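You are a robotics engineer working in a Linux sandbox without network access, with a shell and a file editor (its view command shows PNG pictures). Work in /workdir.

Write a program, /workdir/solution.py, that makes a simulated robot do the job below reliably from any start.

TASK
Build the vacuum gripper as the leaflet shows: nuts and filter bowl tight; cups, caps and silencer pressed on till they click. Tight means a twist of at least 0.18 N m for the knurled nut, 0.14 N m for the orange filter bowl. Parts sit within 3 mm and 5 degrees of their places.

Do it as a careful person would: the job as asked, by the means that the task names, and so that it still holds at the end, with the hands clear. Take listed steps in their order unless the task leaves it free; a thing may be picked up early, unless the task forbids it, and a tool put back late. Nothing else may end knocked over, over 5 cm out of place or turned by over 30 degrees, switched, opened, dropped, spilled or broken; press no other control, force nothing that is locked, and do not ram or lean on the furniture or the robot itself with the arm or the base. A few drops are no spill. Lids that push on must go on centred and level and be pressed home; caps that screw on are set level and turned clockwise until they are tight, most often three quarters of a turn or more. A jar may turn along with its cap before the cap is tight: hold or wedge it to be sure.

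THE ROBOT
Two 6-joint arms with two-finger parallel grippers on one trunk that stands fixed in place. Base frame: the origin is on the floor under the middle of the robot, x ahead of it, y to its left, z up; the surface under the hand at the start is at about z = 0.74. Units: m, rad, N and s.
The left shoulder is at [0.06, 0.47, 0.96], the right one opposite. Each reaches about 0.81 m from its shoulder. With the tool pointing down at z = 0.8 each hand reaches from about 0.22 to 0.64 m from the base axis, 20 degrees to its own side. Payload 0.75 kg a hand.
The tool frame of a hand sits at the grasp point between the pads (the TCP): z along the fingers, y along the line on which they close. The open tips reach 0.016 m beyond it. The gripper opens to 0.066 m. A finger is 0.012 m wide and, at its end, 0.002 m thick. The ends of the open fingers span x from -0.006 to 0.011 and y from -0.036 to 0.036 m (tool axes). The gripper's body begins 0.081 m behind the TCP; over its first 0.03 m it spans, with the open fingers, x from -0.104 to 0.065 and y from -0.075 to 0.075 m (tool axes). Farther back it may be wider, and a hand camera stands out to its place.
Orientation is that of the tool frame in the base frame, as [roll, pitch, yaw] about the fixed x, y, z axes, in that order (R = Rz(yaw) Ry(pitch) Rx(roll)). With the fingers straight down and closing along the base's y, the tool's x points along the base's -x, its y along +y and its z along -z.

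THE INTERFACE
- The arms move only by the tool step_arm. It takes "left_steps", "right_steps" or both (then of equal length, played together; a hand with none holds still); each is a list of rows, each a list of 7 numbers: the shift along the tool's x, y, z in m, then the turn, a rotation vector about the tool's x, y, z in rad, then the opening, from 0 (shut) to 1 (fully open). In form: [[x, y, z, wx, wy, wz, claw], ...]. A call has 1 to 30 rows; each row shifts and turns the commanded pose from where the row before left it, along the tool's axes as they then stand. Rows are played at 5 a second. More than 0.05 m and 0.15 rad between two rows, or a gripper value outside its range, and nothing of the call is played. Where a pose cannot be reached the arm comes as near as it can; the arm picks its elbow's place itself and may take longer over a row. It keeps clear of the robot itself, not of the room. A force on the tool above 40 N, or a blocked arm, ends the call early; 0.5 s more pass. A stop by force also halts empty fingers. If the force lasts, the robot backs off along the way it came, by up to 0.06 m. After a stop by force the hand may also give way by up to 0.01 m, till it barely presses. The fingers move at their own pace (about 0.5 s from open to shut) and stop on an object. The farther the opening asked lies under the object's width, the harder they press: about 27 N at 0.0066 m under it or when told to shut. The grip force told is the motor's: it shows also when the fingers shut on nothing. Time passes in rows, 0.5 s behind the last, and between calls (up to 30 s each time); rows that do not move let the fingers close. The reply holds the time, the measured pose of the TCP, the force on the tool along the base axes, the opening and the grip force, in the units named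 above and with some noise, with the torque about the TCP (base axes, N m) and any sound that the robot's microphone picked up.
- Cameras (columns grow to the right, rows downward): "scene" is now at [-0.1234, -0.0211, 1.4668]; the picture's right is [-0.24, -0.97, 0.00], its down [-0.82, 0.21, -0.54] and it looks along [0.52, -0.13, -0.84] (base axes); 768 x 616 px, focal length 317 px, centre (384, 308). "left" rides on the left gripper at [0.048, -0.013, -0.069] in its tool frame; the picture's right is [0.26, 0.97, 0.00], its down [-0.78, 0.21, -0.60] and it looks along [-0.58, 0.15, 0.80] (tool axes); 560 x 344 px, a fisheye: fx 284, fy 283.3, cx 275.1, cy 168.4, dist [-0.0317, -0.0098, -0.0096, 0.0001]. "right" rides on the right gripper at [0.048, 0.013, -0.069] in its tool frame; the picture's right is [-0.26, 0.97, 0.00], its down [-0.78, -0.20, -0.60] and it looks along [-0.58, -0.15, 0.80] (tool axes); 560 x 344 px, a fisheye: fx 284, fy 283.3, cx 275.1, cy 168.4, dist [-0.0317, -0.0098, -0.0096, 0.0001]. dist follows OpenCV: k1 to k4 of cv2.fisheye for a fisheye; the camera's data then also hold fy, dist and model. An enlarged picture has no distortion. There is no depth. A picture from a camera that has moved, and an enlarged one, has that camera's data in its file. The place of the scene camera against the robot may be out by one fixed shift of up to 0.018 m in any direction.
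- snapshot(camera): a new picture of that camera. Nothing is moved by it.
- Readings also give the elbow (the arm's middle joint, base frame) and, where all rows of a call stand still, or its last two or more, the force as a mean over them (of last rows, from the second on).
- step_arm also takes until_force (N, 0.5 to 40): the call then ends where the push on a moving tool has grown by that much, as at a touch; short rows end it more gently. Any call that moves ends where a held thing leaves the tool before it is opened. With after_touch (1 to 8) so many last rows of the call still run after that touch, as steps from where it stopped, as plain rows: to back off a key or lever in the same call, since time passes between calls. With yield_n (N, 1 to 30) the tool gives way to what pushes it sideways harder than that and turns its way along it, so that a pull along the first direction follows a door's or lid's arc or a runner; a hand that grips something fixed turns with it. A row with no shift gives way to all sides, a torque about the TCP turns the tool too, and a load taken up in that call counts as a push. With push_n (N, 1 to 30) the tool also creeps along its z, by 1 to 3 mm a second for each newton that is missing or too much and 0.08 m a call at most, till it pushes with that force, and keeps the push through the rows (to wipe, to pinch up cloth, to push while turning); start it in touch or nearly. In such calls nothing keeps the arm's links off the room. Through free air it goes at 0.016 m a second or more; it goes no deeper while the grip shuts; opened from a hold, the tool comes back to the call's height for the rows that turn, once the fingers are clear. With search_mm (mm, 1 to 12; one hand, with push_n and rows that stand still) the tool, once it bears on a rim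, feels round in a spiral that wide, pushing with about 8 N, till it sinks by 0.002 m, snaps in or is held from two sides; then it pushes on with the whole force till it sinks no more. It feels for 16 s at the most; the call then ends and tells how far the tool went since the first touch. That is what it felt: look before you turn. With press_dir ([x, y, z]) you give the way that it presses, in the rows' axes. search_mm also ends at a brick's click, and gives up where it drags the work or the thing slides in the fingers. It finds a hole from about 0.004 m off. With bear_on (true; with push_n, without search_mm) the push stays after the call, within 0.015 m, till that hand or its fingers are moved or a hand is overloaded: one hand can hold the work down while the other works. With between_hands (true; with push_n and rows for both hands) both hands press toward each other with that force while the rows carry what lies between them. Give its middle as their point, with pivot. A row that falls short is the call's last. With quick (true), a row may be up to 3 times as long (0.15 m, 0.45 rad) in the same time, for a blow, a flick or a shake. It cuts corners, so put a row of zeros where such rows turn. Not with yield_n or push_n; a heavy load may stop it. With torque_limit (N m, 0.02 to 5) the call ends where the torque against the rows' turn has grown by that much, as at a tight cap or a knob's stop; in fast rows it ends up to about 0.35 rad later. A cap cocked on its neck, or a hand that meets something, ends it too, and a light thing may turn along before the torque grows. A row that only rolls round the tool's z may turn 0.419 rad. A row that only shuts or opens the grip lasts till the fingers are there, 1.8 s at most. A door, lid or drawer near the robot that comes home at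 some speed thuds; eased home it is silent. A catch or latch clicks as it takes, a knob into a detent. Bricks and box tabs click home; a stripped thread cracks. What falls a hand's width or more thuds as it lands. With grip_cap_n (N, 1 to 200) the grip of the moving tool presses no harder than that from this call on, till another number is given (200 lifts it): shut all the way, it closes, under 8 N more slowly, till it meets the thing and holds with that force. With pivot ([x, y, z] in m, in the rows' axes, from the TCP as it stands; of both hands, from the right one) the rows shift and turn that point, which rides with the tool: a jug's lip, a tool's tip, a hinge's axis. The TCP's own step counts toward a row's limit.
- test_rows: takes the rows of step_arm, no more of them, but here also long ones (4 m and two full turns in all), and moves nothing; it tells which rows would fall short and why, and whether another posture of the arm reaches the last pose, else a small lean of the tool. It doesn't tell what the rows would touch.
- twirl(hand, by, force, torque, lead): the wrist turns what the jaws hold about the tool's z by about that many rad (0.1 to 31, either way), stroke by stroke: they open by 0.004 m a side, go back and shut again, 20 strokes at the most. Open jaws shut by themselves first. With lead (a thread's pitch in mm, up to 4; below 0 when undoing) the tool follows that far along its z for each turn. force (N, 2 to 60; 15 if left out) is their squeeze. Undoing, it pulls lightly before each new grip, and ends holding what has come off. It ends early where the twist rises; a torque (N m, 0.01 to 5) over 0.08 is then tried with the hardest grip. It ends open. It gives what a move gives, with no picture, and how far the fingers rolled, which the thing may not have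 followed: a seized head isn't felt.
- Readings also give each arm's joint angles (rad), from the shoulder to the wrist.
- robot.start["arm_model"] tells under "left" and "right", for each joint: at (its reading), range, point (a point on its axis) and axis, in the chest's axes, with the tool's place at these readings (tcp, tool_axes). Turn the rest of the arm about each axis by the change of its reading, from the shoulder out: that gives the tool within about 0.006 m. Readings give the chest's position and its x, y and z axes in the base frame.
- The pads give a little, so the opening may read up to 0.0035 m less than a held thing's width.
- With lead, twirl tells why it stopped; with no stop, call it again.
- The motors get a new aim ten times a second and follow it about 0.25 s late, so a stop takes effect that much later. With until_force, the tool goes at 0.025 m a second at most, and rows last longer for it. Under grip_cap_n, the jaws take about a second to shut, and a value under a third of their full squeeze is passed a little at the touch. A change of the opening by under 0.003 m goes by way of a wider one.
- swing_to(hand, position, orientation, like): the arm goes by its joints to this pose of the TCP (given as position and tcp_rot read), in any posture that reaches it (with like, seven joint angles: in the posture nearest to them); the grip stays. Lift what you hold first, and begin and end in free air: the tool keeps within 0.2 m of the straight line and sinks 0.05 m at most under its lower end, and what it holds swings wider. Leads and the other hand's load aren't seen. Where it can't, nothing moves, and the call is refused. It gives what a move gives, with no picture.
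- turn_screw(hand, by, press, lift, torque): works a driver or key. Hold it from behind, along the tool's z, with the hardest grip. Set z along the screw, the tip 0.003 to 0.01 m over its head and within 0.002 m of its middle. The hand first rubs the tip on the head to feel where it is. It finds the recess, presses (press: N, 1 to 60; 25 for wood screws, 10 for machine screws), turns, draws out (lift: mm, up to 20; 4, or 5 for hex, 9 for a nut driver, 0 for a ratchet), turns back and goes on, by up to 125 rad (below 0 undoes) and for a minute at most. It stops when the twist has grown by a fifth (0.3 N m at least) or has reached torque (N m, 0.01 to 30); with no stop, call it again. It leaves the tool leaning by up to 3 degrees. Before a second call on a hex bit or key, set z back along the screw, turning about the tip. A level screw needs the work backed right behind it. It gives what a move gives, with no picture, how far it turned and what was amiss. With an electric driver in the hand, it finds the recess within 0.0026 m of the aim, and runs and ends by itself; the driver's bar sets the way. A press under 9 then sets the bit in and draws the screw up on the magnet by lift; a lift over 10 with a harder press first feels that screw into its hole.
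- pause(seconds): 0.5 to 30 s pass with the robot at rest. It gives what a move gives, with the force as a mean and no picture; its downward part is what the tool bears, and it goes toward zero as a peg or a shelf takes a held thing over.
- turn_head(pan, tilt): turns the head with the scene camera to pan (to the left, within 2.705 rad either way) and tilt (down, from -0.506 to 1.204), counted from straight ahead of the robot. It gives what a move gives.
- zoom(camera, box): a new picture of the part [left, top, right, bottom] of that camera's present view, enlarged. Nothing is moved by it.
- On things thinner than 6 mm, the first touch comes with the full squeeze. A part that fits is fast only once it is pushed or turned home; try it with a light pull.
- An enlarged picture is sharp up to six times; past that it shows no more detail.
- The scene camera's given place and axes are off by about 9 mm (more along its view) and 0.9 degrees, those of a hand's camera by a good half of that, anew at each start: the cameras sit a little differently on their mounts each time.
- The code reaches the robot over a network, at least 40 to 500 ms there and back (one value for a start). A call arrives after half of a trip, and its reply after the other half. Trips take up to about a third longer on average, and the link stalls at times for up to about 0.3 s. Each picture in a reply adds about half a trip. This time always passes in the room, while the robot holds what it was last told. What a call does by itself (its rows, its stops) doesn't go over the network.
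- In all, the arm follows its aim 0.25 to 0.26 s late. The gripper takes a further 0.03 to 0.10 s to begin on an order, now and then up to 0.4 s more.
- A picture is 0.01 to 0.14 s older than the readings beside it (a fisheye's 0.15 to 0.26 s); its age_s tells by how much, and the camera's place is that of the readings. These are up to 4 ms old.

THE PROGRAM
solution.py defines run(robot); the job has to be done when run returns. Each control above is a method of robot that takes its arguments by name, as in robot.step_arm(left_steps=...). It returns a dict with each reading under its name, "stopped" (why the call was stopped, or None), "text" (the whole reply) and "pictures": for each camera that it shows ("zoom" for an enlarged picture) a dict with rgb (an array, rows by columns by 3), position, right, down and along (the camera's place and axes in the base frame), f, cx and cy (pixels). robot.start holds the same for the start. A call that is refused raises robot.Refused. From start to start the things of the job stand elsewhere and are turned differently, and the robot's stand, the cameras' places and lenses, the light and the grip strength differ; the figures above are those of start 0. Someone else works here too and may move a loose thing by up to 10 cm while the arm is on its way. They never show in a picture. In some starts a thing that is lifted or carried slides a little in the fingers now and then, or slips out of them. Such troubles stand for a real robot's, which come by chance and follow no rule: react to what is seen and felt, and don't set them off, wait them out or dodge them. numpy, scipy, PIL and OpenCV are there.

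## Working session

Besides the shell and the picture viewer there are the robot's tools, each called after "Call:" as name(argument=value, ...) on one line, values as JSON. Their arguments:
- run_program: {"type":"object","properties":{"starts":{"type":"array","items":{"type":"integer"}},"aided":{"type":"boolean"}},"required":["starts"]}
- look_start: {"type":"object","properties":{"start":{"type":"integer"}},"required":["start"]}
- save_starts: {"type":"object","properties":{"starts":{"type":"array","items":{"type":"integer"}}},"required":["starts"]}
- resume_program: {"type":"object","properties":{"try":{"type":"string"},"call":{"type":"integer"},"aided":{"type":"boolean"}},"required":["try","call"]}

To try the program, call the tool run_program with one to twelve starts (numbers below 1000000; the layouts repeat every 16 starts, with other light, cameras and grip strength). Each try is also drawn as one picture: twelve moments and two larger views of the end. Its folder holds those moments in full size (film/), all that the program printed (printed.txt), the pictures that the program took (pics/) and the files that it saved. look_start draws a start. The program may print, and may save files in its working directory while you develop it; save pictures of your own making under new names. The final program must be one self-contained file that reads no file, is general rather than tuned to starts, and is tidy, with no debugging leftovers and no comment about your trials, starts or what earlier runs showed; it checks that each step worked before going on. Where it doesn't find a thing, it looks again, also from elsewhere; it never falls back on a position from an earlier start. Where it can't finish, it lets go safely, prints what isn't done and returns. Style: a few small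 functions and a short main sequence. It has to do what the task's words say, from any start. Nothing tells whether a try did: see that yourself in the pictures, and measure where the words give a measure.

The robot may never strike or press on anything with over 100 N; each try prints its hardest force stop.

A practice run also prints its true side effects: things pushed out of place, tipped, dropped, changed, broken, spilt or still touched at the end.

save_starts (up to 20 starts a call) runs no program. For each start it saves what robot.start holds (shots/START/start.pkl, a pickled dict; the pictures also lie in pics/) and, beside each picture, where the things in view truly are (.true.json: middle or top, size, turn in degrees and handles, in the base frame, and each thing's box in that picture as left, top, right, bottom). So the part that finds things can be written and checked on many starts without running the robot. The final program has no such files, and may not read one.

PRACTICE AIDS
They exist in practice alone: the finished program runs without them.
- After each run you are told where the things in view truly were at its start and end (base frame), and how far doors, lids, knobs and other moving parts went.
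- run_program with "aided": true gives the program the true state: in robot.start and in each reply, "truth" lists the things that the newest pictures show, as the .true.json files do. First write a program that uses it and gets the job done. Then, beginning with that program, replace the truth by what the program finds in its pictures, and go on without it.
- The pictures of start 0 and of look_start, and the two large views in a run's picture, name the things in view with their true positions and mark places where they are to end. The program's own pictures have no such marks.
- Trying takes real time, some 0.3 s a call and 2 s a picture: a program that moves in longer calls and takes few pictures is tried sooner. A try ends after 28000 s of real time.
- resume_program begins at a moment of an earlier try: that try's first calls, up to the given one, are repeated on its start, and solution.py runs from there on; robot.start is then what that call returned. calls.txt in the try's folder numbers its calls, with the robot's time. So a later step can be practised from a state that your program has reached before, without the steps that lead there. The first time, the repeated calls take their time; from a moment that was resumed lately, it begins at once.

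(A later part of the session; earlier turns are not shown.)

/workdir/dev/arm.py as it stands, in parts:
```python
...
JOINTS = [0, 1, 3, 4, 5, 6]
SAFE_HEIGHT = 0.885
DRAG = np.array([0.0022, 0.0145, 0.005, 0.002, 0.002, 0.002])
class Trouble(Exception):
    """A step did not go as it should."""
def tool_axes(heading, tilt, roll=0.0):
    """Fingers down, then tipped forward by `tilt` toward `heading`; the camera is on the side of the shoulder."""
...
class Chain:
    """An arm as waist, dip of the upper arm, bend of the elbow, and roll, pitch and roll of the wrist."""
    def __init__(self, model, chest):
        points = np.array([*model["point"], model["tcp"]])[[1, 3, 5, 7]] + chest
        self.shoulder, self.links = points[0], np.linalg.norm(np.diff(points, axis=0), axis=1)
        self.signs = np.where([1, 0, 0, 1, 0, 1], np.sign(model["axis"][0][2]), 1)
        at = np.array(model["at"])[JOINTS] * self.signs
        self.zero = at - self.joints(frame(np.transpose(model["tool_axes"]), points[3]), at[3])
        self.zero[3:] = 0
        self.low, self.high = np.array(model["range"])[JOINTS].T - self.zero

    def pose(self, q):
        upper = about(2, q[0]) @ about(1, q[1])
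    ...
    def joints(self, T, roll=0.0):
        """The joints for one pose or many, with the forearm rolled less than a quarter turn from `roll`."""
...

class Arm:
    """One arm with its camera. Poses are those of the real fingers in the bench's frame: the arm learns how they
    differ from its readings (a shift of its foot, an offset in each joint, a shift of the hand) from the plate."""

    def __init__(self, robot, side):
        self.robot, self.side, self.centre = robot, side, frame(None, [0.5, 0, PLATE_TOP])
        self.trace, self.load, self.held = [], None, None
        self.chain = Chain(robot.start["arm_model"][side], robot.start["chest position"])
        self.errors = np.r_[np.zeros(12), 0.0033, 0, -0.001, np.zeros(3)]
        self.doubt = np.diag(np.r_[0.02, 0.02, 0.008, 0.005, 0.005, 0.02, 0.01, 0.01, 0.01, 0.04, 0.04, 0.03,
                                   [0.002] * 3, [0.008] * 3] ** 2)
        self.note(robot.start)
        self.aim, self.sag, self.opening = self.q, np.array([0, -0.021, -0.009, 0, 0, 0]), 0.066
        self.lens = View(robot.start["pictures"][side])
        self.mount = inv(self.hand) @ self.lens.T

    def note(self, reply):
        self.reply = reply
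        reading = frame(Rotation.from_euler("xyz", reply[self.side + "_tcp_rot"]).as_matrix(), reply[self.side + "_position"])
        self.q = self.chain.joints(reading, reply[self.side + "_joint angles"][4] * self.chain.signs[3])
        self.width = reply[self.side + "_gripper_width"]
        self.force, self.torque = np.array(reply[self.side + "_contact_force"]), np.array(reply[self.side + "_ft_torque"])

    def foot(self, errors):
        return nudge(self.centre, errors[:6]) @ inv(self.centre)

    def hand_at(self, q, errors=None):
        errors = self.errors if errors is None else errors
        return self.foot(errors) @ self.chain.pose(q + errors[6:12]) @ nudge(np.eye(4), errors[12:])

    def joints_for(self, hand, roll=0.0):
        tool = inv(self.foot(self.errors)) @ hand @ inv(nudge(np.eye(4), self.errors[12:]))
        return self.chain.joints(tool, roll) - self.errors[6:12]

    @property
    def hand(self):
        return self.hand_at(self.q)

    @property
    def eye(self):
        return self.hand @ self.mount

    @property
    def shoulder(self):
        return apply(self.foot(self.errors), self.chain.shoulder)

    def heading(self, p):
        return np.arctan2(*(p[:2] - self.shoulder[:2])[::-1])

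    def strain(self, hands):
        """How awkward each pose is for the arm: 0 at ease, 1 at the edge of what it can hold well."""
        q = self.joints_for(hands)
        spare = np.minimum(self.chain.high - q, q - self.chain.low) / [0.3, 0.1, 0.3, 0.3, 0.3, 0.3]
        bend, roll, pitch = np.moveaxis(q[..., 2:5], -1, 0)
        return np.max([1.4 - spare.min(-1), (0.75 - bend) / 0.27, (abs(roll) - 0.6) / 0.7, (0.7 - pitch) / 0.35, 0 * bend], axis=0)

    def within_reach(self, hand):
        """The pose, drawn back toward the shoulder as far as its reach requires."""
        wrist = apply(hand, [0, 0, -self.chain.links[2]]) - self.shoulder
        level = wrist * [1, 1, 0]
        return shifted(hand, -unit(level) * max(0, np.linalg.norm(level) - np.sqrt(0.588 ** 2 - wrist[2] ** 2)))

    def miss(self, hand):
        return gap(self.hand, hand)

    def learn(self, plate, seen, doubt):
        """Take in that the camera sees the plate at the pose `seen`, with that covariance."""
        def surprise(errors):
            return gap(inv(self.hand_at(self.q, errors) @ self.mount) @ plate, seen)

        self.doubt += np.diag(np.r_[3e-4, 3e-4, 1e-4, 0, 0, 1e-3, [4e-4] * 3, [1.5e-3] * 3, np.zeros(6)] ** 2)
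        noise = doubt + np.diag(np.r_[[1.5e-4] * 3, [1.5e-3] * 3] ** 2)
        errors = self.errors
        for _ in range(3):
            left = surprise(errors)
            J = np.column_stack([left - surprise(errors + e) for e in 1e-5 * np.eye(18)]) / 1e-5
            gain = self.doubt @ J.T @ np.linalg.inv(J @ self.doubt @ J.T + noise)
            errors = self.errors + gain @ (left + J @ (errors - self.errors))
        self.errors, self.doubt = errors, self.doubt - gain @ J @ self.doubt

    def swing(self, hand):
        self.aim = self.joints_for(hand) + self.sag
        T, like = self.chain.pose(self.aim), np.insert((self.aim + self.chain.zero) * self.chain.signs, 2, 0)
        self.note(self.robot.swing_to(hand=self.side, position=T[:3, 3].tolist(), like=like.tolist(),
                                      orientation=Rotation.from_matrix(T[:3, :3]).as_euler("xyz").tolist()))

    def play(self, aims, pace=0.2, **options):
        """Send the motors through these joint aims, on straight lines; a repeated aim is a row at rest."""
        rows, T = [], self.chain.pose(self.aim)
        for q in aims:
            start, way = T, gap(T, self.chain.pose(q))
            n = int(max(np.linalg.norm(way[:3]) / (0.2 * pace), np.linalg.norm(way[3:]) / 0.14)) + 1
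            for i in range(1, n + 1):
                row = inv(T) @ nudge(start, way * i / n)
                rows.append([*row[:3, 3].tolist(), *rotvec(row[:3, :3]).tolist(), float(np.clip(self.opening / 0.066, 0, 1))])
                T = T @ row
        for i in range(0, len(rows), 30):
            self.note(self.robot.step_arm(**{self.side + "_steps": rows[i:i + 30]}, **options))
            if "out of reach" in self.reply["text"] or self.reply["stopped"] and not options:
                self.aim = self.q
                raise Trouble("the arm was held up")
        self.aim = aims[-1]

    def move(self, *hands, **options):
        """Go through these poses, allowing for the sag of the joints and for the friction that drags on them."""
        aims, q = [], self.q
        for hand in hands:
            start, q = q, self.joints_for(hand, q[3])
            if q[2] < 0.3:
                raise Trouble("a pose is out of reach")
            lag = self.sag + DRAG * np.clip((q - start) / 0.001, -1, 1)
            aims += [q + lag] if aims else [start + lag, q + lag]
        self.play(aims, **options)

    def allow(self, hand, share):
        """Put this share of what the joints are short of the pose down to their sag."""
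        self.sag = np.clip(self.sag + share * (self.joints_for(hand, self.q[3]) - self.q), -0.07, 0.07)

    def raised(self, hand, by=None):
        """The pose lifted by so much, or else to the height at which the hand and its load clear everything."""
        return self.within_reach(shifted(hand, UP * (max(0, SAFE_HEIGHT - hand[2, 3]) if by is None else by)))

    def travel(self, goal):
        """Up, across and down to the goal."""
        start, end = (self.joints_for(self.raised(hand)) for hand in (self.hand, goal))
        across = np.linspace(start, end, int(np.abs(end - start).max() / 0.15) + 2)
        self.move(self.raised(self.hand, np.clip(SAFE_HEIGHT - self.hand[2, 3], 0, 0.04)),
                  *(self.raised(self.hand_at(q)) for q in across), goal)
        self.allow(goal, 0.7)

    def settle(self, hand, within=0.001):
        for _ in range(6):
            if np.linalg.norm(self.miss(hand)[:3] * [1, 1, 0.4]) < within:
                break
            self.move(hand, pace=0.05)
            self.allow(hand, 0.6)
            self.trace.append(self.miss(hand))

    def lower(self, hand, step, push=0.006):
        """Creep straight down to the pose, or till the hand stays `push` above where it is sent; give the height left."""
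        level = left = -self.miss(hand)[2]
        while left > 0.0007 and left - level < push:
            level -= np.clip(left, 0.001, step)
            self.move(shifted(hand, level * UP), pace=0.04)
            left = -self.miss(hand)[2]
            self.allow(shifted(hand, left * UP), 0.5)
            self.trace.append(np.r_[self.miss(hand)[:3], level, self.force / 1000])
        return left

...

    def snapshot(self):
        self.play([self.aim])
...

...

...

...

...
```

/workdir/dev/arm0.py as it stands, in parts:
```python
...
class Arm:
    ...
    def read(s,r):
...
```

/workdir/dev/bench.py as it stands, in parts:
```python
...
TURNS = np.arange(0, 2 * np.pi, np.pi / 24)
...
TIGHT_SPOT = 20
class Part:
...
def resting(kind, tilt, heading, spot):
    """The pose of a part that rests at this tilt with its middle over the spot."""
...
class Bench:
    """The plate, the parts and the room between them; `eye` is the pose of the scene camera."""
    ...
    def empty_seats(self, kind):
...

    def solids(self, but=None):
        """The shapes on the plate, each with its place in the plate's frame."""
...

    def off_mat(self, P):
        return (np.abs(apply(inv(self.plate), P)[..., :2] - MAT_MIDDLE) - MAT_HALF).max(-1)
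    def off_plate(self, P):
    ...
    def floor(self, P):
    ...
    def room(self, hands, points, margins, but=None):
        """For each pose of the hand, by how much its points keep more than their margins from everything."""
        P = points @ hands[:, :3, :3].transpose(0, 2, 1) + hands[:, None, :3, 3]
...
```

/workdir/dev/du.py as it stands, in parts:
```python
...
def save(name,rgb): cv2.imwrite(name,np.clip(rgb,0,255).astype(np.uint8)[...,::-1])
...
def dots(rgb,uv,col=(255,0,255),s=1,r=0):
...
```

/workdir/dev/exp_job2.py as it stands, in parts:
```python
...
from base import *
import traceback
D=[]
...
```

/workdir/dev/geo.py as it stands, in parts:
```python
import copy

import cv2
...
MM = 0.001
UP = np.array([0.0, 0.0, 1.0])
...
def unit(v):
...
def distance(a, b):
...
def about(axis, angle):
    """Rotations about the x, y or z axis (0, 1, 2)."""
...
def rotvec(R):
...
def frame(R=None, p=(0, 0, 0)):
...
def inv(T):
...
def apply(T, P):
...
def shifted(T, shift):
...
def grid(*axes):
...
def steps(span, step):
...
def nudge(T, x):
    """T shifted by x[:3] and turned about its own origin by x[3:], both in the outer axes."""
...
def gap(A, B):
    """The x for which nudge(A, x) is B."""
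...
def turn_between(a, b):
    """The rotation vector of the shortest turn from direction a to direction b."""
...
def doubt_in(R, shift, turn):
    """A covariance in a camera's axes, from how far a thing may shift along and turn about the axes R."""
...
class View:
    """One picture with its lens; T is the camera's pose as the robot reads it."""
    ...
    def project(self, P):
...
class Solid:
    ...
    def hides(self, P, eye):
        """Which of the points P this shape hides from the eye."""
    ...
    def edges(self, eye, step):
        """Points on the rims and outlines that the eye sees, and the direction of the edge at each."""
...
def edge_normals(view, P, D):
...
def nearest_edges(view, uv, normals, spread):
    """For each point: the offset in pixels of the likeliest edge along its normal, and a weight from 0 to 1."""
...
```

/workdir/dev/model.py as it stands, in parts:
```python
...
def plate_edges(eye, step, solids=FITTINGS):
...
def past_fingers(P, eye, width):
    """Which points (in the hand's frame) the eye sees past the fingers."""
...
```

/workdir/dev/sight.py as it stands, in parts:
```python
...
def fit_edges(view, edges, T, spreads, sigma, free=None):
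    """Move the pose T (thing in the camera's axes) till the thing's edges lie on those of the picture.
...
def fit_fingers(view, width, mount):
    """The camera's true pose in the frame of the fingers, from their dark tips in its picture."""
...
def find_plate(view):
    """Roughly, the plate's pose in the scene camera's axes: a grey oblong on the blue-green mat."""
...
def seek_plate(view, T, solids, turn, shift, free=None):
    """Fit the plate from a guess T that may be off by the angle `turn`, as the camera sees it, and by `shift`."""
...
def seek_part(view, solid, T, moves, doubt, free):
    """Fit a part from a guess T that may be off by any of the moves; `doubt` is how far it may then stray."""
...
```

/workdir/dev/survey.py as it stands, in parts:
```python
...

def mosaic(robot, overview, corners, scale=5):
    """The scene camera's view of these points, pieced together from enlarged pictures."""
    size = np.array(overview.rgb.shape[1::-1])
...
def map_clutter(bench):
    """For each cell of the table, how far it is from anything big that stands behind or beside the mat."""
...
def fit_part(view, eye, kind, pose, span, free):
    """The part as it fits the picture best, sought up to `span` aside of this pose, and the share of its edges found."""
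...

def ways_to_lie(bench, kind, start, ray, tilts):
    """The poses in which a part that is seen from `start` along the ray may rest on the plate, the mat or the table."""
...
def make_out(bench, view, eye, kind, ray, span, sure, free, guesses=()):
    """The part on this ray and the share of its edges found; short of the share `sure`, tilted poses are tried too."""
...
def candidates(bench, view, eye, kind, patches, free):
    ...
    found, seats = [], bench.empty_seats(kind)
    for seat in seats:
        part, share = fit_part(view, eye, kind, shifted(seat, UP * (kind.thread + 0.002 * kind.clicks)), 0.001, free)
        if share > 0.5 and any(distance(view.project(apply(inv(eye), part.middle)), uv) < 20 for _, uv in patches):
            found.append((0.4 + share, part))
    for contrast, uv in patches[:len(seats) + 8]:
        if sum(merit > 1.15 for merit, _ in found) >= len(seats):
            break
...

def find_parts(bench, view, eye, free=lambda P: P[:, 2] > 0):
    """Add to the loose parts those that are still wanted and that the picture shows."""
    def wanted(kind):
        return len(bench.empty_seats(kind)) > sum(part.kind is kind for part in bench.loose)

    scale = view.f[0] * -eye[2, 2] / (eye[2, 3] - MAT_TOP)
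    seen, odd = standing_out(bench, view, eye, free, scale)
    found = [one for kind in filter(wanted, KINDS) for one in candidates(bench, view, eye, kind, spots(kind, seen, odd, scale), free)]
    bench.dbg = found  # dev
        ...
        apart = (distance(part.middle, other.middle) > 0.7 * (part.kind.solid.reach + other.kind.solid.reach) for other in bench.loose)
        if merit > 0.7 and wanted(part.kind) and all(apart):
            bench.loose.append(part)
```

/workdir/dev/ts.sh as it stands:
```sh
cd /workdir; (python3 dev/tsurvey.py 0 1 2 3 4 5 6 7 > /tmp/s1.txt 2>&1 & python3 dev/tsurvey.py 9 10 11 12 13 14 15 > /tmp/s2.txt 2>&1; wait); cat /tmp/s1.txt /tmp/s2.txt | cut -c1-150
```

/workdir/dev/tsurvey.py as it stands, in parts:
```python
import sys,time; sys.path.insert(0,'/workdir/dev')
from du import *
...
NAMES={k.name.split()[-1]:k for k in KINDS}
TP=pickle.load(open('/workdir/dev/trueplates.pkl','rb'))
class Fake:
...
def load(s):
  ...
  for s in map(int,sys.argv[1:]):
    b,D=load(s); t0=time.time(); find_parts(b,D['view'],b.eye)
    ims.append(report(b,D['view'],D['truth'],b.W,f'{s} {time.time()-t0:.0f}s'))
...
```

```bash
cd /workdir && python3 - <<'EOF'
s=open('dev/arm.py').read()
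a=s.index('class Arm:')
s=s[:a]+'''class Arm:
    """One arm with its camera. Poses are those of the real fingers in the bench's frame: the arm learns how they
    differ from its readings (a shift of its foot, an offset in each joint, a shift of the hand) from the plate."""

    def __init__(self, robot, side):
        self.robot, self.side, self.sounds, self.front = robot, side, "", 0.5
        self.load = self.held = self.last_view = None
        self.trace = []  # dev
        self.chain = Chain(robot.start["arm_model"][side], robot.start["chest position"])
        self.errors = np.r_[np.zeros(12), 0.0033, 0, -0.001, np.zeros(3)]
        self.doubt = np.diag(np.r_[0.02, 0.02, 0.008, 0.005, 0.005, 0.02, 0.01, 0.01, 0.01, 0.04, 0.04, 0.03,
                                   [0.002] * 3, [0.008] * 3] ** 2)
        self.note(robot.start)
        self.aim, self.sag, self.opening = self.q, np.array([0, -0.021, -0.009, 0, 0, 0]), WIDE_OPEN
        self.lens = View(robot.start["pictures"][side])
        self.mount = inv(self.hand) @ self.lens.T
        outward = np.sign(self.chain.shoulder[1])
        self.parking = frame(tool_axes(0.4 * outward, 0), [0.3, 0.58 * outward, 1.02])

    def note(self, reply):
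        axes = Rotation.from_euler("xyz", reply[self.side + "_tcp_rot"]).as_matrix()
        roll = reply[self.side + "_joint angles"][4] * self.chain.signs[3]
        self.q = self.chain.joints(frame(axes, reply[self.side + "_position"]), roll)
        self.width = reply[self.side + "_gripper_width"]
        self.sounds += " ".join(line for line in reply["text"].splitlines() if "heard" in line)
        self.force, self.torque = np.array(reply[self.side + "_contact_force"]), np.array(reply[self.side + "_ft_torque"])  # dev

    @staticmethod
    def foot(errors):
        middle = frame(None, [0.5, 0, PLATE_TOP])
        return nudge(middle, errors[:6]) @ inv(middle)

    def hand_at(self, q, errors=None):
        errors = self.errors if errors is None else errors
        return self.foot(errors) @ self.chain.pose(q + errors[6:12]) @ nudge(np.eye(4), errors[12:])

    def joints_for(self, hand, roll=0.0):
        tool = inv(self.foot(self.errors)) @ hand @ inv(nudge(np.eye(4), self.errors[12:]))
        return self.chain.joints(tool, roll) - self.errors[6:12]

    @property
    def hand(self):
        return self.hand_at(self.q)

    @property
    def eye(self):
        return self.hand @ self.mount

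    @property
    def shoulder(self):
        return apply(self.foot(self.errors), self.chain.shoulder)

    @property
    def clicked(self):
        return self.sounds.rfind("snap") > self.sounds.rfind("pop")

    def holds(self, kind):
        return abs(self.width - kind.width + 0.0015) < 0.004

    def strain(self, hands):
        """How awkward each pose is for the arm: 0 at ease, 1 at the edge of what it can hold well."""
        q = self.joints_for(hands)
        spare = np.minimum(self.chain.high - q, q - self.chain.low) / [0.3, 0.1, 0.3, 0.3, 0.3, 0.3]
        bend, roll, pitch = np.moveaxis(q[..., 2:5], -1, 0)
        return np.max([1.4 - spare.min(-1), (0.75 - bend) / 0.27, (abs(roll) - 0.6) / 0.7, (0.7 - pitch) / 0.35, 0 * bend], axis=0)

    def within_reach(self, hand, front=np.inf):
        """The pose, drawn back toward the shoulder as far as the reach requires, and till it is short of x = front."""
        wrist = apply(hand, [0, 0, -self.chain.links[2]]) - self.shoulder
        out = unit(wrist * [1, 1, 0])
        return shifted(hand, -out * max(0, wrist @ out - np.sqrt(0.588 ** 2 - wrist[2] ** 2), (hand[0, 3] - front) / abs(out[0])))

    def raised(self, hand, height=SAFE_HEIGHT):
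        return self.within_reach(shifted(hand, UP * max(0, height - hand[2, 3])))

    def miss(self, hand):
        return gap(self.hand, hand)

    def learn(self, plate, seen, doubt):
        """Take in that the camera sees the plate at the pose `seen`, with that covariance."""
        def surprise(errors):
            return gap(inv(self.hand_at(self.q, errors) @ self.mount) @ plate, seen)

        self.doubt += np.diag(np.r_[3e-4, 3e-4, 1e-4, 0, 0, 1e-3, [4e-4] * 3, [1.5e-3] * 3, np.zeros(6)] ** 2)
        noise = doubt + np.diag(np.r_[[1.5e-4] * 3, [1.5e-3] * 3] ** 2)
        errors = self.errors
        for _ in range(3):
            left = surprise(errors)
            J = np.column_stack([left - surprise(errors + e) for e in 1e-5 * np.eye(18)]) / 1e-5
            gain = self.doubt @ J.T @ np.linalg.inv(J @ self.doubt @ J.T + noise)
            errors = self.errors + gain @ (left + J @ (errors - self.errors))
        self.errors, self.doubt = errors, self.doubt - gain @ J @ self.doubt

    def swing(self, hand):
        """Go by the joints to the pose, if there is such a way. After it the motors' aim is exactly known."""
        aim = self.joints_for(hand) + self.sag
        T, like = self.chain.pose(aim), np.insert((aim + self.chain.zero) * self.chain.signs, 2, 0)
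        with contextlib.suppress(self.robot.Refused):
            self.note(self.robot.swing_to(hand=self.side, position=T[:3, 3].tolist(), like=like.tolist(),
                                          orientation=Rotation.from_matrix(T[:3, :3]).as_euler("xyz").tolist()))
            self.aim = aim

    def play(self, aims, pace=0.2, **options):
        """Send the motors through these joint aims on straight lines; give whether a torque limit stopped them."""
        rows, T, turn = [], self.chain.pose(self.aim), 0.42 if options.get("quick") else 0.14
        for q in aims:
            start, way = T, gap(T, self.chain.pose(q))
            n = int(max(np.linalg.norm(way[:3]) / (0.2 * pace), np.linalg.norm(way[3:]) / turn)) + 1
            for i in range(1, n + 1):
                row = inv(T) @ nudge(start, way * i / n)
                rows.append([*row[:3, 3].tolist(), *rotvec(row[:3, :3]).tolist(), float(min(1, self.opening / WIDE_OPEN))])
                T = T @ row
        for i in range(0, len(rows), 30):
            reply = self.robot.step_arm(**{self.side + "_steps": rows[i:i + 30]}, **options)
            self.note(reply)
            if "torque_limit" in options and "torque" in (reply["stopped"] or ""):
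                way = np.vstack([np.linspace(a, b, 12) for a, b in zip([self.aim, *aims], aims)])
                self.aim = min(way, key=lambda q: np.linalg.norm(gap(self.chain.pose(q), self.chain.pose(self.q))[3:]))
                self.aim = self.q if "measured one" in reply["stopped"] else self.aim
                return True
            if reply["stopped"] or "out of reach" in reply["text"]:
                self.aim = self.q
                raise Trouble(reply["stopped"] or "a pose was out of reach")
        self.aim = aims[-1]
        return False

    def move(self, *hands, **options):
        """Go through these poses, allowing for the sag of the joints and for the friction that drags on them."""
        aims, q = [], self.q
        for hand in hands:
            start, q = q, self.joints_for(hand, q[3])
            lag = self.sag + DRAG * np.clip((q - start) / 0.001, -1, 1)
            aims += [q + lag] if aims else [start + lag, q + lag]
        return self.play(np.clip(aims, self.chain.least, self.chain.high - 0.01), **options)

    def allow(self, hand, share):
        """Put this share of what the joints are short of the pose down to their sag."""
        self.sag = np.clip(self.sag + share * (self.joints_for(hand, self.q[3]) - self.q), -0.07, 0.07)

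    def lift(self, by, pace=0.1):
        self.move(self.raised(self.hand, self.hand[2, 3] + by), pace=pace)

    def travel(self, goal):
        """Up, across and down to the goal, keeping short of what stands behind the mat."""
        up, down = self.raised(self.hand), self.raised(goal)
        start, end = self.joints_for(up), self.joints_for(down)
        across = np.linspace(start, end, int(np.abs(end - start).max() / 0.15) + 2)
        across = [self.within_reach(self.raised(self.hand_at(q)), self.front) for q in across] if len(across) > 2 else []
        self.move(self.raised(self.hand, min(SAFE_HEIGHT, self.hand[2, 3] + 0.04)), up, *across, down, goal)
        self.allow(goal, 0.7)

    def park(self):
        if distance(self.hand[:3, 3], self.parking[:3, 3]) > 0.07:
            self.travel(self.parking)
            self.swing(self.parking)

    def settle(self, hand, within):
        for _ in range(6):
            if np.linalg.norm(self.miss(hand)[:3] * [1, 1, 0.4]) < within:
                break
            self.move(hand, pace=0.05)
            self.allow(hand, 0.6)
            self.trace.append(self.miss(hand))  # dev

    def lower(self, hand, step, push=0.006):
        """Creep straight down to the pose, till a click, or till the hand stays `push` above where it is sent.

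        Gives the height that is left."""
        level = left = -self.miss(hand)[2]
        while left > 0.0007 and left - level < push and not self.clicked:
            level -= np.clip(left, 0.001, step)
            self.move(shifted(hand, level * UP), pace=0.04)
            left = -self.miss(hand)[2]
            self.allow(shifted(hand, left * UP), 0.5 if left - level < 0.005 else 0)
            self.trace.append(np.r_[self.miss(hand)[:3], level, self.force[2] / 1000])  # dev
        return left

    def grip(self, opening):
        self.opening = opening
        self.play([self.aim])

    def snapshot(self):
        self.play([self.aim])
        return View(self.robot.snapshot(camera=self.side)["pictures"][self.side])

    def zoom(self, middle, size):
        self.play([self.aim])
        u, v = np.clip(middle, size / 2, np.array(self.lens.rgb.shape[1::-1]) - size / 2)
        box = [float(x) for x in (u - size / 2, v - size / 2, u + size / 2, v + size / 2)]
        return View(self.robot.zoom(camera=self.side, box=box)["pictures"]["zoom"])

    def close_up(self, p, radius):
        p = apply(inv(self.eye), p)
        return self.zoom(self.lens.project(p), min(330, 2 * self.lens.f[0] * radius / np.linalg.norm(p)))

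    def sees(self, P):
        """Which points, in the camera's axes, are not behind the fingers."""
        return past_fingers(apply(self.mount, P), self.mount[:3, 3], self.width)

    def sees_past_load(self, P):
        if self.load is None:
            return self.sees(P)
        eye = inv(self.held) @ self.mount
        return self.sees(P) & ~self.load.kind.solid.hides(apply(eye, P), eye[:3, 3])
'''
s=s.replace("SAFE_HEIGHT = 0.885","SAFE_HEIGHT, WIDE_OPEN = 0.885, 0.066")
s=s.replace('''        self.low, self.high = np.array(model["range"])[JOINTS].T - self.zero
''','''        self.low, self.high = np.array(model["range"])[JOINTS].T - self.zero
        self.least = np.where(np.arange(6) == 2, 0.3, self.low + 0.01)
''')
open('dev/arm.py','w').write(s)
s=open('dev/geo.py').read()
s=s.replace("import copy\n","import contextlib\nimport copy\n",1)
open('dev/geo.py','w').write(s)

s=open('dev/survey.py').read()
s=s.replace('''def ways_to_lie''','''def fit_on_seat(view, eye, kind, seat, free):
    """The part as it fits the picture best at any height over the seat, and the share of its edges found."""
    to_eye = inv(eye)
    moves = frame(np.tile(np.eye(3), (9, 1, 1)), np.outer(steps(0.002, 0.0005), to_eye[:3, 2]))
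    doubt = doubt_in(to_eye[:3, :3], [0.0004, 0.0004, 0.0015], [0.01] * 3)
    fits = [seek_part(view, kind.solid, to_eye @ shifted(seat, height * UP), moves, doubt, free)
            for height in np.arange(0, kind.rim + 0.002, 0.004)]
    seen, share, _ = max(fits, key=lambda fit: fit[1])
    return Part(kind, eye @ seen), share


def ways_to_lie''')
s=s.replace("fit_part(view, eye, kind, shifted(seat, UP * (kind.thread + 0.002 * kind.clicks)), 0.001, free)","fit_on_seat(view, eye, kind, seat, bench.in_sight(eye, free))")
s=s.replace('''    for seat in seats:
        part, share = fit_on_seat(view, eye, kind, seat, bench.in_sight(eye, free))
        if share > 0.5 and any(distance(view.project(apply(inv(eye), part.middle)), uv) < 20 for _, uv in patches):
            found.append((0.4 + share, part))
''','''    for seat in seats:
        column = view.project(apply(inv(eye) @ seat, kind.solid.middle + np.outer(np.linspace(0, kind.rim, 9), UP)))
        if any(distance(column, uv).min() < 15 for _, uv in patches):
            part, share = fit_on_seat(view, eye, kind, seat, bench.in_sight(eye, free))
            found.append((1.5 * share, part))
''')
s=s.replace("def find_parts(bench, view, eye, free=lambda P: P[:, 2] > 0):","def find_parts(bench, view, eye, free):")
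s=s.replace('''    def wanted(kind):
        return len(bench.empty_seats(kind)) > sum(part.kind is kind for part in bench.loose)

''','').replace("filter(wanted, KINDS)","filter(bench.lacks, KINDS)").replace("wanted(part.kind)","bench.lacks(part.kind)").replace("            bench.loose.append(part)","            bench.enter(part)").replace("Add to the loose parts those that are still wanted and that the picture shows.","Enter the parts that are still lacking and that the picture shows.")
s=s.replace('''def mosaic(''','''def ahead(P):
    return P[:, 2] > 0


def mosaic(''',1)
open('dev/survey.py','w').write(s)

s=open('dev/bench.py').read()
s=s.replace('''    def solids(self''','''    def lacks(self, kind):
        return len(self.empty_seats(kind)) > sum(part.kind is kind for part in self.loose)

    def enter(self, part, clicked=False):
        """Count the part as fitted if it is down on a seat of its kind, else as loose."""
        for seat in self.empty_seats(part.kind):
            *aside, height = part.pose[:3, 3] - seat[:3, 3]
            down = clicked if part.kind.clicks else abs(height - part.kind.thread / 2) < part.kind.thread / 2 + 0.0025
            if down and np.hypot(*aside) < 0.003 + 0.005 * clicked and part.pose[2, 2] > 0.99 - 0.02 * clicked:
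                part.pose = seat
                return self.fitted.append(part)
        self.loose.append(part)

    def solids(self''')
s=s.replace('''    def off_mat(self''','''    def in_sight(self, eye, free, but=None):
        """A test for points in a camera's axes: whether they are `free` and nothing on the plate hides them."""
        T, tall = inv(self.plate) @ eye, [(solid, p) for solid, p in self.solids(but) if solid.high > MM]
        return lambda P: free(P) & ~np.any([solid.hides(apply(T, P) - p, T[:3, 3] - p) for solid, p in tall], axis=0)

    def off_mat(self''')
open('dev/bench.py','w').write(s)
s=open('dev/tsurvey.py').read().replace("find_parts(b,D['view'],b.eye)","find_parts(b,D['view'],b.eye,ahead)")
open('dev/tsurvey.py','w').write(s)
EOF
cat > dev/plan.py <<'EOF'
from survey import *

# ---------------------------------------------------------------- choosing holds

LEANS = steps(2.4, 0.1)
JAW_ROOM = 0.014


def hold_costs(bench, arm, part, leans=LEANS, jaw_room=JAW_ROOM):
    """The hand's poses round the part, by the lean of the fingers to its axis and their turn about it, and their costs."""
    R, width = tool_axes(TURNS, np.array(leans)[:, None]), part.kind.width + jaw_room
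    hands = part.pose @ frame(R, UP * part.kind.hold - PAD * R[..., 2])
    tips = np.einsum("...ij,pj->...pi", hands[..., :3, :], grid([-0.005, 0.005], [-width / 2, width / 2], [0.0163], [1]))
    lift = np.clip((bench.floor(tips) + 0.0015 - tips[..., 2]).max(-1), 0, 0.004)
    hands[..., 2, 3] += lift
    return hands, bench.cost(arm, hands, width, part) + 2 * (1 + hands[..., 2, 2]) + 6 * hands[..., 2, 1] ** 2 + 300 * lift


def lean_costs(bench, part, jaw_room=JAW_ROOM):
    """For each arm and lean, the cost of the handiest hold on the part."""
    return np.array([hold_costs(bench, arm, part, LEANS, jaw_room)[1].min(1) for arm in bench.arms])


def best_hold(bench, arm, part, lean, near=None):
    hands, cost = hold_costs(bench, arm, part, [lean])
    if near is not None:
        cost = cost + 3 - np.einsum("...ij,ij", hands[..., :3, :3], near[:3, :3])
    if not np.isfinite(cost.min()):
        raise Trouble(f"there is no hold on the {part.kind.name}")
    return hands[0, cost.argmin()]


def free_spots(bench, kind):
    """Clear places on the mat: one handy for both arms, and one for each."""
    places = apply(bench.plate, grid(steps(0.36, 0.01), MAT_MIDDLE[1] + steps(0.12, 0.01), [MAT_TOP - PLATE_TOP]))
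    posts = bench.posts()
    clear = np.minimum((distance(places[:, None, :2], posts[:, :2]) - posts[:, 2]).min(1), bench.off_plate(places))
    crowded = 8 * np.maximum(0, 0.055 + kind.solid.radius - clear)
    left, right = (distance(places[:, :2], arm.shoulder[:2]) for arm in bench.arms)
    return [places[(crowded + off).argmin()] for off in (np.maximum(left, right), abs(left - 0.46), abs(right - 0.46))]


def next_move(bench, parts, goals):
    """Of the handiest way to bring one of the parts to one of the goals, the first move: part, arm, lean and where to."""
    kind, poses = parts[0].kind, list(goals)
    here = np.array([lean_costs(bench, part) for part in parts])
    costs = [lean_costs(bench, Part(kind, goal), 0.008) for goal in goals]
    for tilt, headings, good_enough in ((0, [], 5), (0, [0], TIGHT_SPOT), (np.pi / 2, TURNS[::4], np.inf)):
        stops = [resting(kind, tilt, heading, spot) for spot in free_spots(bench, kind) for heading in headings]
        poses, costs = poses + stops, costs + [lean_costs(bench, Part(kind, stop)) for stop in stops]
        onward = np.where(np.arange(len(poses)) < len(goals), 0, np.inf)
        between = (np.array(costs)[:, None] + costs).min((2, 3)) + 3
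        for _ in range(3):
            onward = np.minimum(onward, (between + onward).min(1))
        total = here[:, None] + costs + onward[:, None, None]
        if total.min() < good_enough:
            part, place, arm, lean = np.unravel_index(total.argmin(), total.shape)
            bench.last_cost = total.min()  # dev
            return parts[part], bench.arms[arm], LEANS[lean], poses[place]
    raise Trouble(f"neither hand can bring the {kind.name} to its place")


def hand_for(bench, arm, pose, near=None):
    """The handiest pose of the hand that puts its load at this pose, turned any way about its own axis."""
    hands = pose @ frame(about(2, np.arange(0, 2 * np.pi, 0.03))) @ inv(arm.held)
    cost = bench.cost(arm, hands, arm.load.kind.width + 0.008) + 6 * hands[:, 2, 1] ** 2
    if near is not None:
        cost += 100 * (3 - np.einsum("nij,ij->n", hands[:, :3, :3], near[:3, :3]))
    if not np.isfinite(cost.min()):
        raise Trouble(f"the {arm.load.kind.name} sits badly in the hand")
    return hands[cost.argmin()]


def turning_arc(bench, part):
    """The arm, and the poses of its hand, for the handiest clockwise stroke round a part on its thread."""
    options = []
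    for arm in bench.arms:
        hands, cost = hold_costs(bench, arm, part, steps(1.0, 0.1), 0.018)
        for length in range(4, 26, 2):
            arcs = (np.arange(len(TURNS))[:, None] - np.arange(length)) % len(TURNS)
            total = cost[:, arcs].mean(2) + 16 / length
            lean, start = np.unravel_index(total.argmin(), total.shape)
            options.append((total.min(), arm, hands[lean, arcs[start]]))
    total, arm, arc = min(options, key=lambda option: option[0])
    if not np.isfinite(total):
        raise Trouble(f"neither hand can turn the {part.kind.name}")
    return arm, arc


def viewpoint(bench, arm, p, turn, tilt, roll, away):
    """A pose of the hand, as near these angles as is handy, from which its camera sees p just beyond the fingertips."""
    angles = grid(turn + steps(0.4, 0.2), tilt + steps(0.4, 0.1), [roll])
    R = tool_axes(np.arctan2(*(p - arm.shoulder)[1::-1]) + angles[:, 0], angles[:, 1], roll)
    hands = frame(R, p - R @ apply(arm.mount, away * unit([0, -0.24, 1])))
    cost = bench.cost(arm, shifted(hands, -0.03 * UP), WIDE_OPEN) + 10 * ((angles - [turn, tilt, roll]) ** 2).sum(1)
    return hands[cost.argmin()] if cost.min() < TIGHT_SPOT else None
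EOF
cat > dev/look.py <<'EOF'
from plan import *

def log(*a): pass  # dev
def show(*a): pass  # dev
def truth(*a): return ''  # dev
def traced(arm): return ''  # dev
def checkpoint(*a): pass  # dev
# ---------------------------------------------------------------- looking

PLATE_VIEWS = [(0, 0.4, 0, 0.24), (0.6, 0.5, 0.5, 0.21), (-0.6, 0.5, -0.5, 0.21), (0, 0.2, 1.5, 0.19), (0, 0.2, -1.5, 0.19),
               (0, 0.7, 0, 0.2)]


def give_way_to(bench, arm):
    for other in bench.arms:
        if other is not arm:
            other.park()


def find_fingers(arm):
    """Find how the camera sits on the hand."""
    for roll in (0, 0.8, -0.8, 1.6):
        arm.swing(arm.parking @ frame(about(2, roll)))
        arm.grip(0.04)
        mount, share = fit_fingers(arm.zoom((275, 172), 330), arm.width, arm.mount)
        log('fingers', share, mount[:3, 3] * 1000)  # dev
        if share > 0.7:
            arm.mount, arm.opening = mount, WIDE_OPEN
            return arm.park()
    raise Trouble(f"the {arm.side} camera does not show its fingers")


def find_bench(bench):
    """Find the plate, which sets the bench's frame, and the big things round the mat."""
    for pan, tilt in ((0, 0.9), (0.2, 0.8), (-0.2, 1.0), (0, 0.7)):
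        bench.robot.turn_head(pan=pan, tilt=tilt)
        bench.overview = View(bench.robot.snapshot(camera="scene")["pictures"]["scene"])
        guess = find_plate(bench.overview)
        middle, half = bench.overview.project(guess[:3, 3]), np.array(bench.overview.rgb.shape[1::-1]) / 12
        view = View(bench.robot.zoom(camera="scene", box=np.r_[middle - half, middle + half].tolist())["pictures"]["zoom"])
        seen, share, _ = seek_plate(view, guess, FITTINGS, 0.015, 0.025)
        log('plate', share, (view.T @ seen)[:3, 3])  # dev
        if share > 0.6:
            plate = view.T @ seen
            bench.plate = frame(about(2, np.arctan2(plate[1, 0], plate[0, 0])), [*plate[:2, 3], PLATE_TOP])
            bench.eye = bench.plate @ inv(seen)
            bench.clearance = map_clutter(bench)
            return
    raise Trouble("the plate is not to be seen")


def look_at_plate(bench, arm, off=0.0):
    """Take a picture, and learn from the plate in it where the hand is; the guess may be `off` by this angle."""
    view, guess, solids = arm.snapshot(), inv(arm.eye) @ bench.plate, bench.solids()
    seen, share, doubt = fit_edges(view, lambda eye: plate_edges(eye, 0.0012, solids), guess, [6, 5, 4, 3, 2, 1.5, 1, 1],
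                                   [0.005] * 3 + [0.03] * 3, arm.sees_past_load)
    if off or share < 0.5:
        seen, share, doubt = seek_plate(view, guess, solids, max(off, 0.03), max(off, 0.03) / 5, arm.sees_past_load)
    x = gap(arm.hand, bench.plate @ inv(seen) @ inv(arm.mount)); log('  plate view', round(share, 2), x[:3] * 1000, np.degrees(x[3:]))  # dev
    show(view, 'plate', plate_edges(inv(seen)[:3, 3], 0.002, solids)[0], seen, guess)  # dev
    if share > 0.5:
        arm.learn(bench.plate, seen, 3 * doubt)
    return view, share > 0.5


def calibrate(bench):
    """Let each arm learn where its fingers really are, by looking at the plate from several sides."""
    near, far = sorted(bench.arms, key=lambda arm: distance(arm.shoulder, bench.plate[:3, 3]))
    for arm in (near, far):
        arm.errors[:3], arm.front, views = near.errors[:3], bench.plate[0, 3] + 0.05, 0
        for wish in 2 * PLATE_VIEWS:
            hand = viewpoint(bench, arm, bench.plate[:3, 3], *wish)
            if hand is not None and views < 6:
                arm.travel(hand)
                views += look_at_plate(bench, arm, 0.05 if views else 0.15)[1]
        log('cal', views, arm.errors * 1000)  # dev
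        arm.park()
        if views < 3:
            raise Trouble(f"the {arm.side} camera does not show the plate")


def take_stock(bench):
    """See what is fitted and what lies about: with the scene camera, and with the hands for what that does not show."""
    view = mosaic(bench.robot, bench.overview, apply(inv(bench.eye) @ bench.plate, grid([-0.52, 0.52], [-0.25, 0.26], [-0.02])))
    for part in list(bench.fitted):
        on_top = max((other for other in bench.fitted if distance(other.pose[:2, 3], part.pose[:2, 3]) < 0.01),
                     key=lambda other: KINDS.index(other.kind))
        share = fit_on_seat(view, bench.eye, part.kind, part.pose, bench.in_sight(bench.eye, ahead, part))[1]
        log('  fitted', part.kind.name, part is on_top, round(share, 2))  # dev
        if part is on_top and share < 0.3:
            bench.fitted.remove(part)
    bench.loose = []
    find_parts(bench, view, bench.eye, ahead)
    show(view, 'stock', np.vstack([np.zeros((1, 3))] + [apply(p.pose, p.kind.solid.edges((inv(p.pose) @ bench.eye)[:3, 3], MM)[0]) for p in bench.loose + bench.fitted]), inv(bench.eye), inv(bench.eye))  # dev
    log('stock', len(bench.fitted), len(bench.loose), [(p.kind.name, getattr(p, 'dbg', 0), round(p.pose[2, 2], 2)) for p in bench.loose if p.pose[2, 2] < .99 or sum(getattr(p, 'dbg', [0])) < 1.1])  # dev
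    for x in (0.0, -0.25, 0.25, -0.1, 0.1, -0.4, 0.4):
        place = apply(bench.plate, [x, 0, 0])
        arm = min(bench.arms, key=lambda arm: distance(arm.shoulder, place))
        hand = viewpoint(bench, arm, place, 0, 0.1, 0, 0.22)
        if hand is not None and any(map(bench.lacks, KINDS)):
            give_way_to(bench, arm)
            arm.travel(hand)
            find_parts(bench, arm.snapshot(), arm.eye, arm.sees)
            log('  sweep', x, len(bench.loose))  # dev


def look_at_part(bench, arm, part):
    """Find the part near where it should be, however it lies."""
    view = arm.close_up(part.middle, part.kind.solid.reach + 0.016)
    seen, share = make_out(bench, view, arm.eye, part.kind, unit(part.middle - arm.eye[:3, 3]), 0.012, 0.7,
                           bench.in_sight(arm.eye, arm.sees), [part.pose])
    log('  part view', round(share, 2), (seen.middle - part.middle) * 1000, part.pose[:3, 2], seen.pose[:3, 2], truth(bench, seen))  # dev
    show(view, 'part', part.kind.solid.edges((inv(seen.pose) @ arm.eye)[:3, 3], MM)[0], inv(arm.eye) @ seen.pose, inv(arm.eye) @ seen.pose)  # dev
    if share < 0.45:
        bench.misses.append(part.middle)
        raise Trouble(f"the {part.kind.name} is not where it was")
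    part.pose = seen.pose


def look_at_seat(bench, arm, kind, seat):
    """The part as it sits over its seat."""
    look_at_plate(bench, arm)
    view = arm.close_up(apply(seat, kind.solid.middle + UP * kind.rim / 2), kind.solid.reach + kind.rim / 2 + 0.005)
    others = copy.copy(bench)
    others.fitted = [part for part in bench.fitted if part.pose is not seat]
    part, share = fit_on_seat(view, arm.eye, kind, seat, others.in_sight(arm.eye, arm.sees))
    log('  seat view', round(share, 2), (part.pose[:3, 3] - seat[:3, 3]) * 1000, truth(bench, part))  # dev
    show(view, 'seat', kind.solid.edges((inv(part.pose) @ arm.eye)[:3, 3], MM)[0], inv(arm.eye) @ part.pose, inv(arm.eye) @ seat)  # dev
    if share < 0.4:
        raise Trouble(f"the {kind.name} is not on its seat")
    return part


def has_slid(arm, view):
    """Whether the edges of the part in the hand have moved since it was last found there."""
    T = inv(arm.mount) @ arm.held
    P, D = arm.load.kind.solid.edges(inv(T)[:3, 3], MM)
    P, D = apply(T, P), D @ T[:3, :3].T
    uv, normals = edge_normals(view, P[arm.sees(P)], D[arm.sees(P)])
    (then, sure_then), (now, sure_now) = (nearest_edges(v, uv, normals, 2.5) for v in (arm.last_view, view))
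    log('  moved', round(np.average(abs(now - then) > 1, weights=sure_then * sure_now + 1e-6), 2))  # dev
    return np.average(abs(now - then) > 1, weights=sure_then * sure_now + 1e-6) > 0.4


def look_at_load(arm, view):
    """Find how the part sits between the fingers; a shift or a turn is believed only if it fits clearly better."""
    if not arm.holds(arm.load.kind):
        raise Trouble(f"the {arm.load.kind.name} is not in the hand")
    if arm.last_view is not None and not has_slid(arm, view):
        return
    to_eye, merits, fits = inv(arm.mount), [], []
    pads = to_eye @ frame(None, UP * PAD)
    for shift, turn, odds in ((0, 0, 0), (0.009, 0, 0.06), (0.009, 0.3, 0.16)):
        slips = grid(steps(shift * 2 / 3, 0.00075), steps(shift, 0.00075), steps(turn, 0.075))
        moves = pads @ frame(about(1, slips[:, 2]), slips[:, [0, 0, 1]] * [1, 0, 1]) @ inv(pads)
        doubt = doubt_in(to_eye[:3, :3], [7e-4, 3e-4, 6e-4] if shift == 0 else [0.002, 3e-4, 0.002], [0.003, 0.003 + turn / 30, 0.003])
        seen, share, _ = seek_part(view, arm.load.kind.solid, to_eye @ arm.held, moves, doubt, arm.sees)
        merits.append(share - odds)
        fits.append(arm.mount @ seen)
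    x = gap(arm.held, fits[np.argmax(merits)]); log('  load view', np.array(merits), x[:3] * 1000, np.degrees(x[3:]))  # dev
    seen = to_eye @ fits[np.argmax(merits)]; show(view, 'load', arm.load.kind.solid.edges(inv(seen)[:3, 3], MM)[0], seen, to_eye @ arm.held)  # dev
    arm.held, arm.last_view = fits[np.argmax(merits)], view
EOF
cat > dev/job.py <<'EOF'
from look import *

# ---------------------------------------------------------------- handling parts

PECKS = np.array([(0, 0, 0), (0, 0, 0), (1, 0, 0), (-1, 0, 0), (0, 1, 0), (0, -1, 0), (2, 0, 0), (-2, 0, 0)]) * 0.0013


def hover(bench, arm, hand):
    """A pose clear of everything near, from which the fingers point at their place in the given pose."""
    posts = bench.posts()
    height = max(0.82, hand[2, 3] + 0.04, *posts[distance(posts[:, :2], hand[:2, 3]) < 0.14, 3] + 0.04)
    return arm.raised(shifted(hand, -hand[:3, 2] * min(0.12, (hand[2, 3] - height) / hand[2, 2])), height)


def straddle(arm, hand):
    """Bring the open fingers down from above to either side of a part."""
    arm.move(arm.raised(hand, arm.hand[2, 3]), shifted(hand, 0.028 * UP), pace=0.1)
    arm.settle(shifted(hand, 0.02 * UP), 0.002)
    left = arm.lower(shifted(hand, 0.001 * UP), 0.007)
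    log('  straddle', traced(arm))  # dev
    if left > 0.004:
        raise Trouble("the fingers met something on their way down")


def pick(bench, arm, part, lean):
    """Take the part up; give False if, seen from near, it lies so differently that this hold will not do."""
    kind, axis, hand = part.kind, part.pose[:3, 2], best_hold(bench, arm, part, lean)
    give_way_to(bench, arm)
    arm.opening, arm.sounds = kind.width + JAW_ROOM, ""
    arm.travel(hover(bench, arm, hand))
    look_at_part(bench, arm, part)
    if axis @ part.pose[:3, 2] < 0.98 or hold_costs(bench, arm, part, [lean])[1].min() > lean_costs(bench, part).min() + TIGHT_SPOT / 2:
        return False
    planned, hand = hand, best_hold(bench, arm, part, lean, hand)
    if np.linalg.norm(gap(planned, hand)[3:]) > 0.5:
        arm.travel(hover(bench, arm, hand))
    straddle(arm, hand)
    arm.grip(0)
    log('  width', arm.width, 'held', apply(inv(arm.hand) @ part.pose, UP * kind.hold) * 1000)  # dev
    if not arm.holds(kind):
        raise Trouble(f"the fingers missed the {kind.name}")
    grip = inv(arm.hand) @ part.pose @ frame(None, UP * kind.hold)
    grip = nudge(grip, np.r_[0, -grip[1, 3], 0, turn_between(grip[:3, 2], grip[:3, 2] * [1, 0, 1])])
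    arm.load, arm.held, arm.last_view = part, grip @ frame(None, -UP * kind.hold), None
    bench.loose.remove(part)
    arm.lift(0.02, 0.06)
    look_at_load(arm, arm.snapshot())
    return True


def let_go(arm):
    """Stop pressing, open the fingers and draw them off; give the part, at the pose where it was left."""
    part = arm.load
    part.pose = arm.hand @ arm.held
    arm.play([arm.q + arm.sag + DRAG * [0, 0.7, 0, 0, 0, 0]])
    arm.grip(part.kind.width + 0.008)
    arm.load = None
    arm.lift(0.04)
    return part


def set_down(bench, arm, pose):
    hand = hand_for(bench, arm, pose)
    arm.travel(arm.raised(hand, hand[2, 3] + 0.03))
    look_at_load(arm, arm.snapshot())
    hand = hand_for(bench, arm, pose, hand)
    arm.settle(shifted(hand, 0.012 * UP), 0.003)
    arm.lower(shifted(hand, -0.003 * UP), 0.004, 0.004)
    log('  set down', traced(arm))  # dev
    part = let_go(arm)
    part.pose = shifted(pose, (part.middle - Part(part.kind, pose).middle) * [1, 1, 0])
    bench.loose.append(part)


def fetch(bench, parts, goals):
    """Get one of the parts into a hand that can bring it to a goal, by way of the mat if need be; give arm and goal."""
    for _ in range(7):
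        part, arm, lean, pose = next_move(bench, parts, goals)
        final = any(pose is goal for goal in goals)
        log(bench.robot.n, round(bench.robot.clock), part.kind.name, arm.side, round(lean, 1), 'final' if final else 'relay', apply(inv(bench.plate), part.middle)[:2] * 1000, (inv(bench.plate) @ pose)[:2, 3] * 1000, round(bench.last_cost, 1))  # dev
        if pick(bench, arm, part, lean):
            if final:
                return arm, pose
            set_down(bench, arm, pose)
        parts = [part]
    raise Trouble(f"the {parts[0].kind.name} does not come to hand")


def put_aside(bench, part):
    set_down(bench, *fetch(bench, [part], [resting(part.kind, 0, 0, free_spots(bench, part.kind)[0])]))


def clear_the_way(bench):
    """Put aside, while they can still be gripped, the parts that the growing gripper or a neighbour would hem in."""
    for part in [part for part in bench.loose if bench.off_plate(part.middle) > 0]:
        later, step = copy.copy(bench), KINDS.index(part.kind)
        later.fitted = [Part(kind, bench.plate @ frame(None, p)) for kind in KINDS[:step + 1] for p in kind.seats]
        later.loose = [other for other in bench.loose if KINDS.index(other.kind) >= step]
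        if lean_costs(later, part).min() < TIGHT_SPOT:
            continue
        for other in sorted(bench.loose, key=lambda other: distance(other.middle, part.middle))[1:3]:
            if distance(other.middle, part.middle) < 0.06 and lean_costs(bench, other).min() < TIGHT_SPOT < lean_costs(bench, part).min():
                put_aside(bench, other)
        put_aside(bench, part)


def line_up(bench, arm, seat):
    """Lower the load onto its fitting, trying a little to each side if it stops on the rim; give the hand's pose at home."""
    kind, hand = arm.load.kind, hand_for(bench, arm, seat)
    arm.travel(arm.raised(hand, hand[2, 3] + kind.clear + 0.014))
    for peck in PECKS:
        look_at_load(arm, look_at_plate(bench, arm)[0])
        log('  over seat', (apply(inv(bench.plate) @ arm.hand @ arm.held, np.zeros(3)) * 1000).round(1), truth(bench, Part(kind, arm.hand @ arm.held)))  # dev
        hand = hand_for(bench, arm, shifted(seat, peck), hand)
        arm.lower(shifted(hand, UP * (kind.rim - 0.006)), 0.003)
        log('  enter', traced(arm))  # dev
        if arm.clicked or -arm.miss(hand)[2] < kind.rim - 0.0025:
            return hand
        log('  NOT IN', arm.miss(hand)[:3] * 1000)  # dev
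        arm.lift(kind.clear - kind.rim + 0.012, 0.05)
    raise Trouble(f"the {kind.name} does not go onto its fitting")


def put_on(bench, arm, seat):
    kind, hand = arm.load.kind, line_up(bench, arm, seat)
    if kind.clicks:
        arm.lower(shifted(hand, -0.01 * UP), 0.002, 0.014)
    else:
        arm.lower(shifted(hand, UP * (kind.thread - 0.003)), 0.005, 0.005)
    log('  home', arm.miss(hand)[:3] * 1000, arm.sounds, traced(arm))  # dev
    part = let_go(arm)
    if not arm.clicked:
        part = look_at_seat(bench, arm, kind, seat)
    bench.enter(part, arm.clicked)
    if part in bench.loose:
        raise Trouble(f"the {kind.name} is not down on its seat")


def stroke(arm, kind, arc):
    """Grip, turn along the arc till its end or a firm twist, let go and return; give the angle and whether it was firm."""
    arm.grip(0)
    if not arm.holds(kind):
        raise Trouble(f"the fingers missed the {kind.name}")
    t0, w = arm.torque, arm.width  # dev
    firm = arm.move(*shifted(arc[1:], -0.002 * UP), torque_limit=1.2 * kind.twist)
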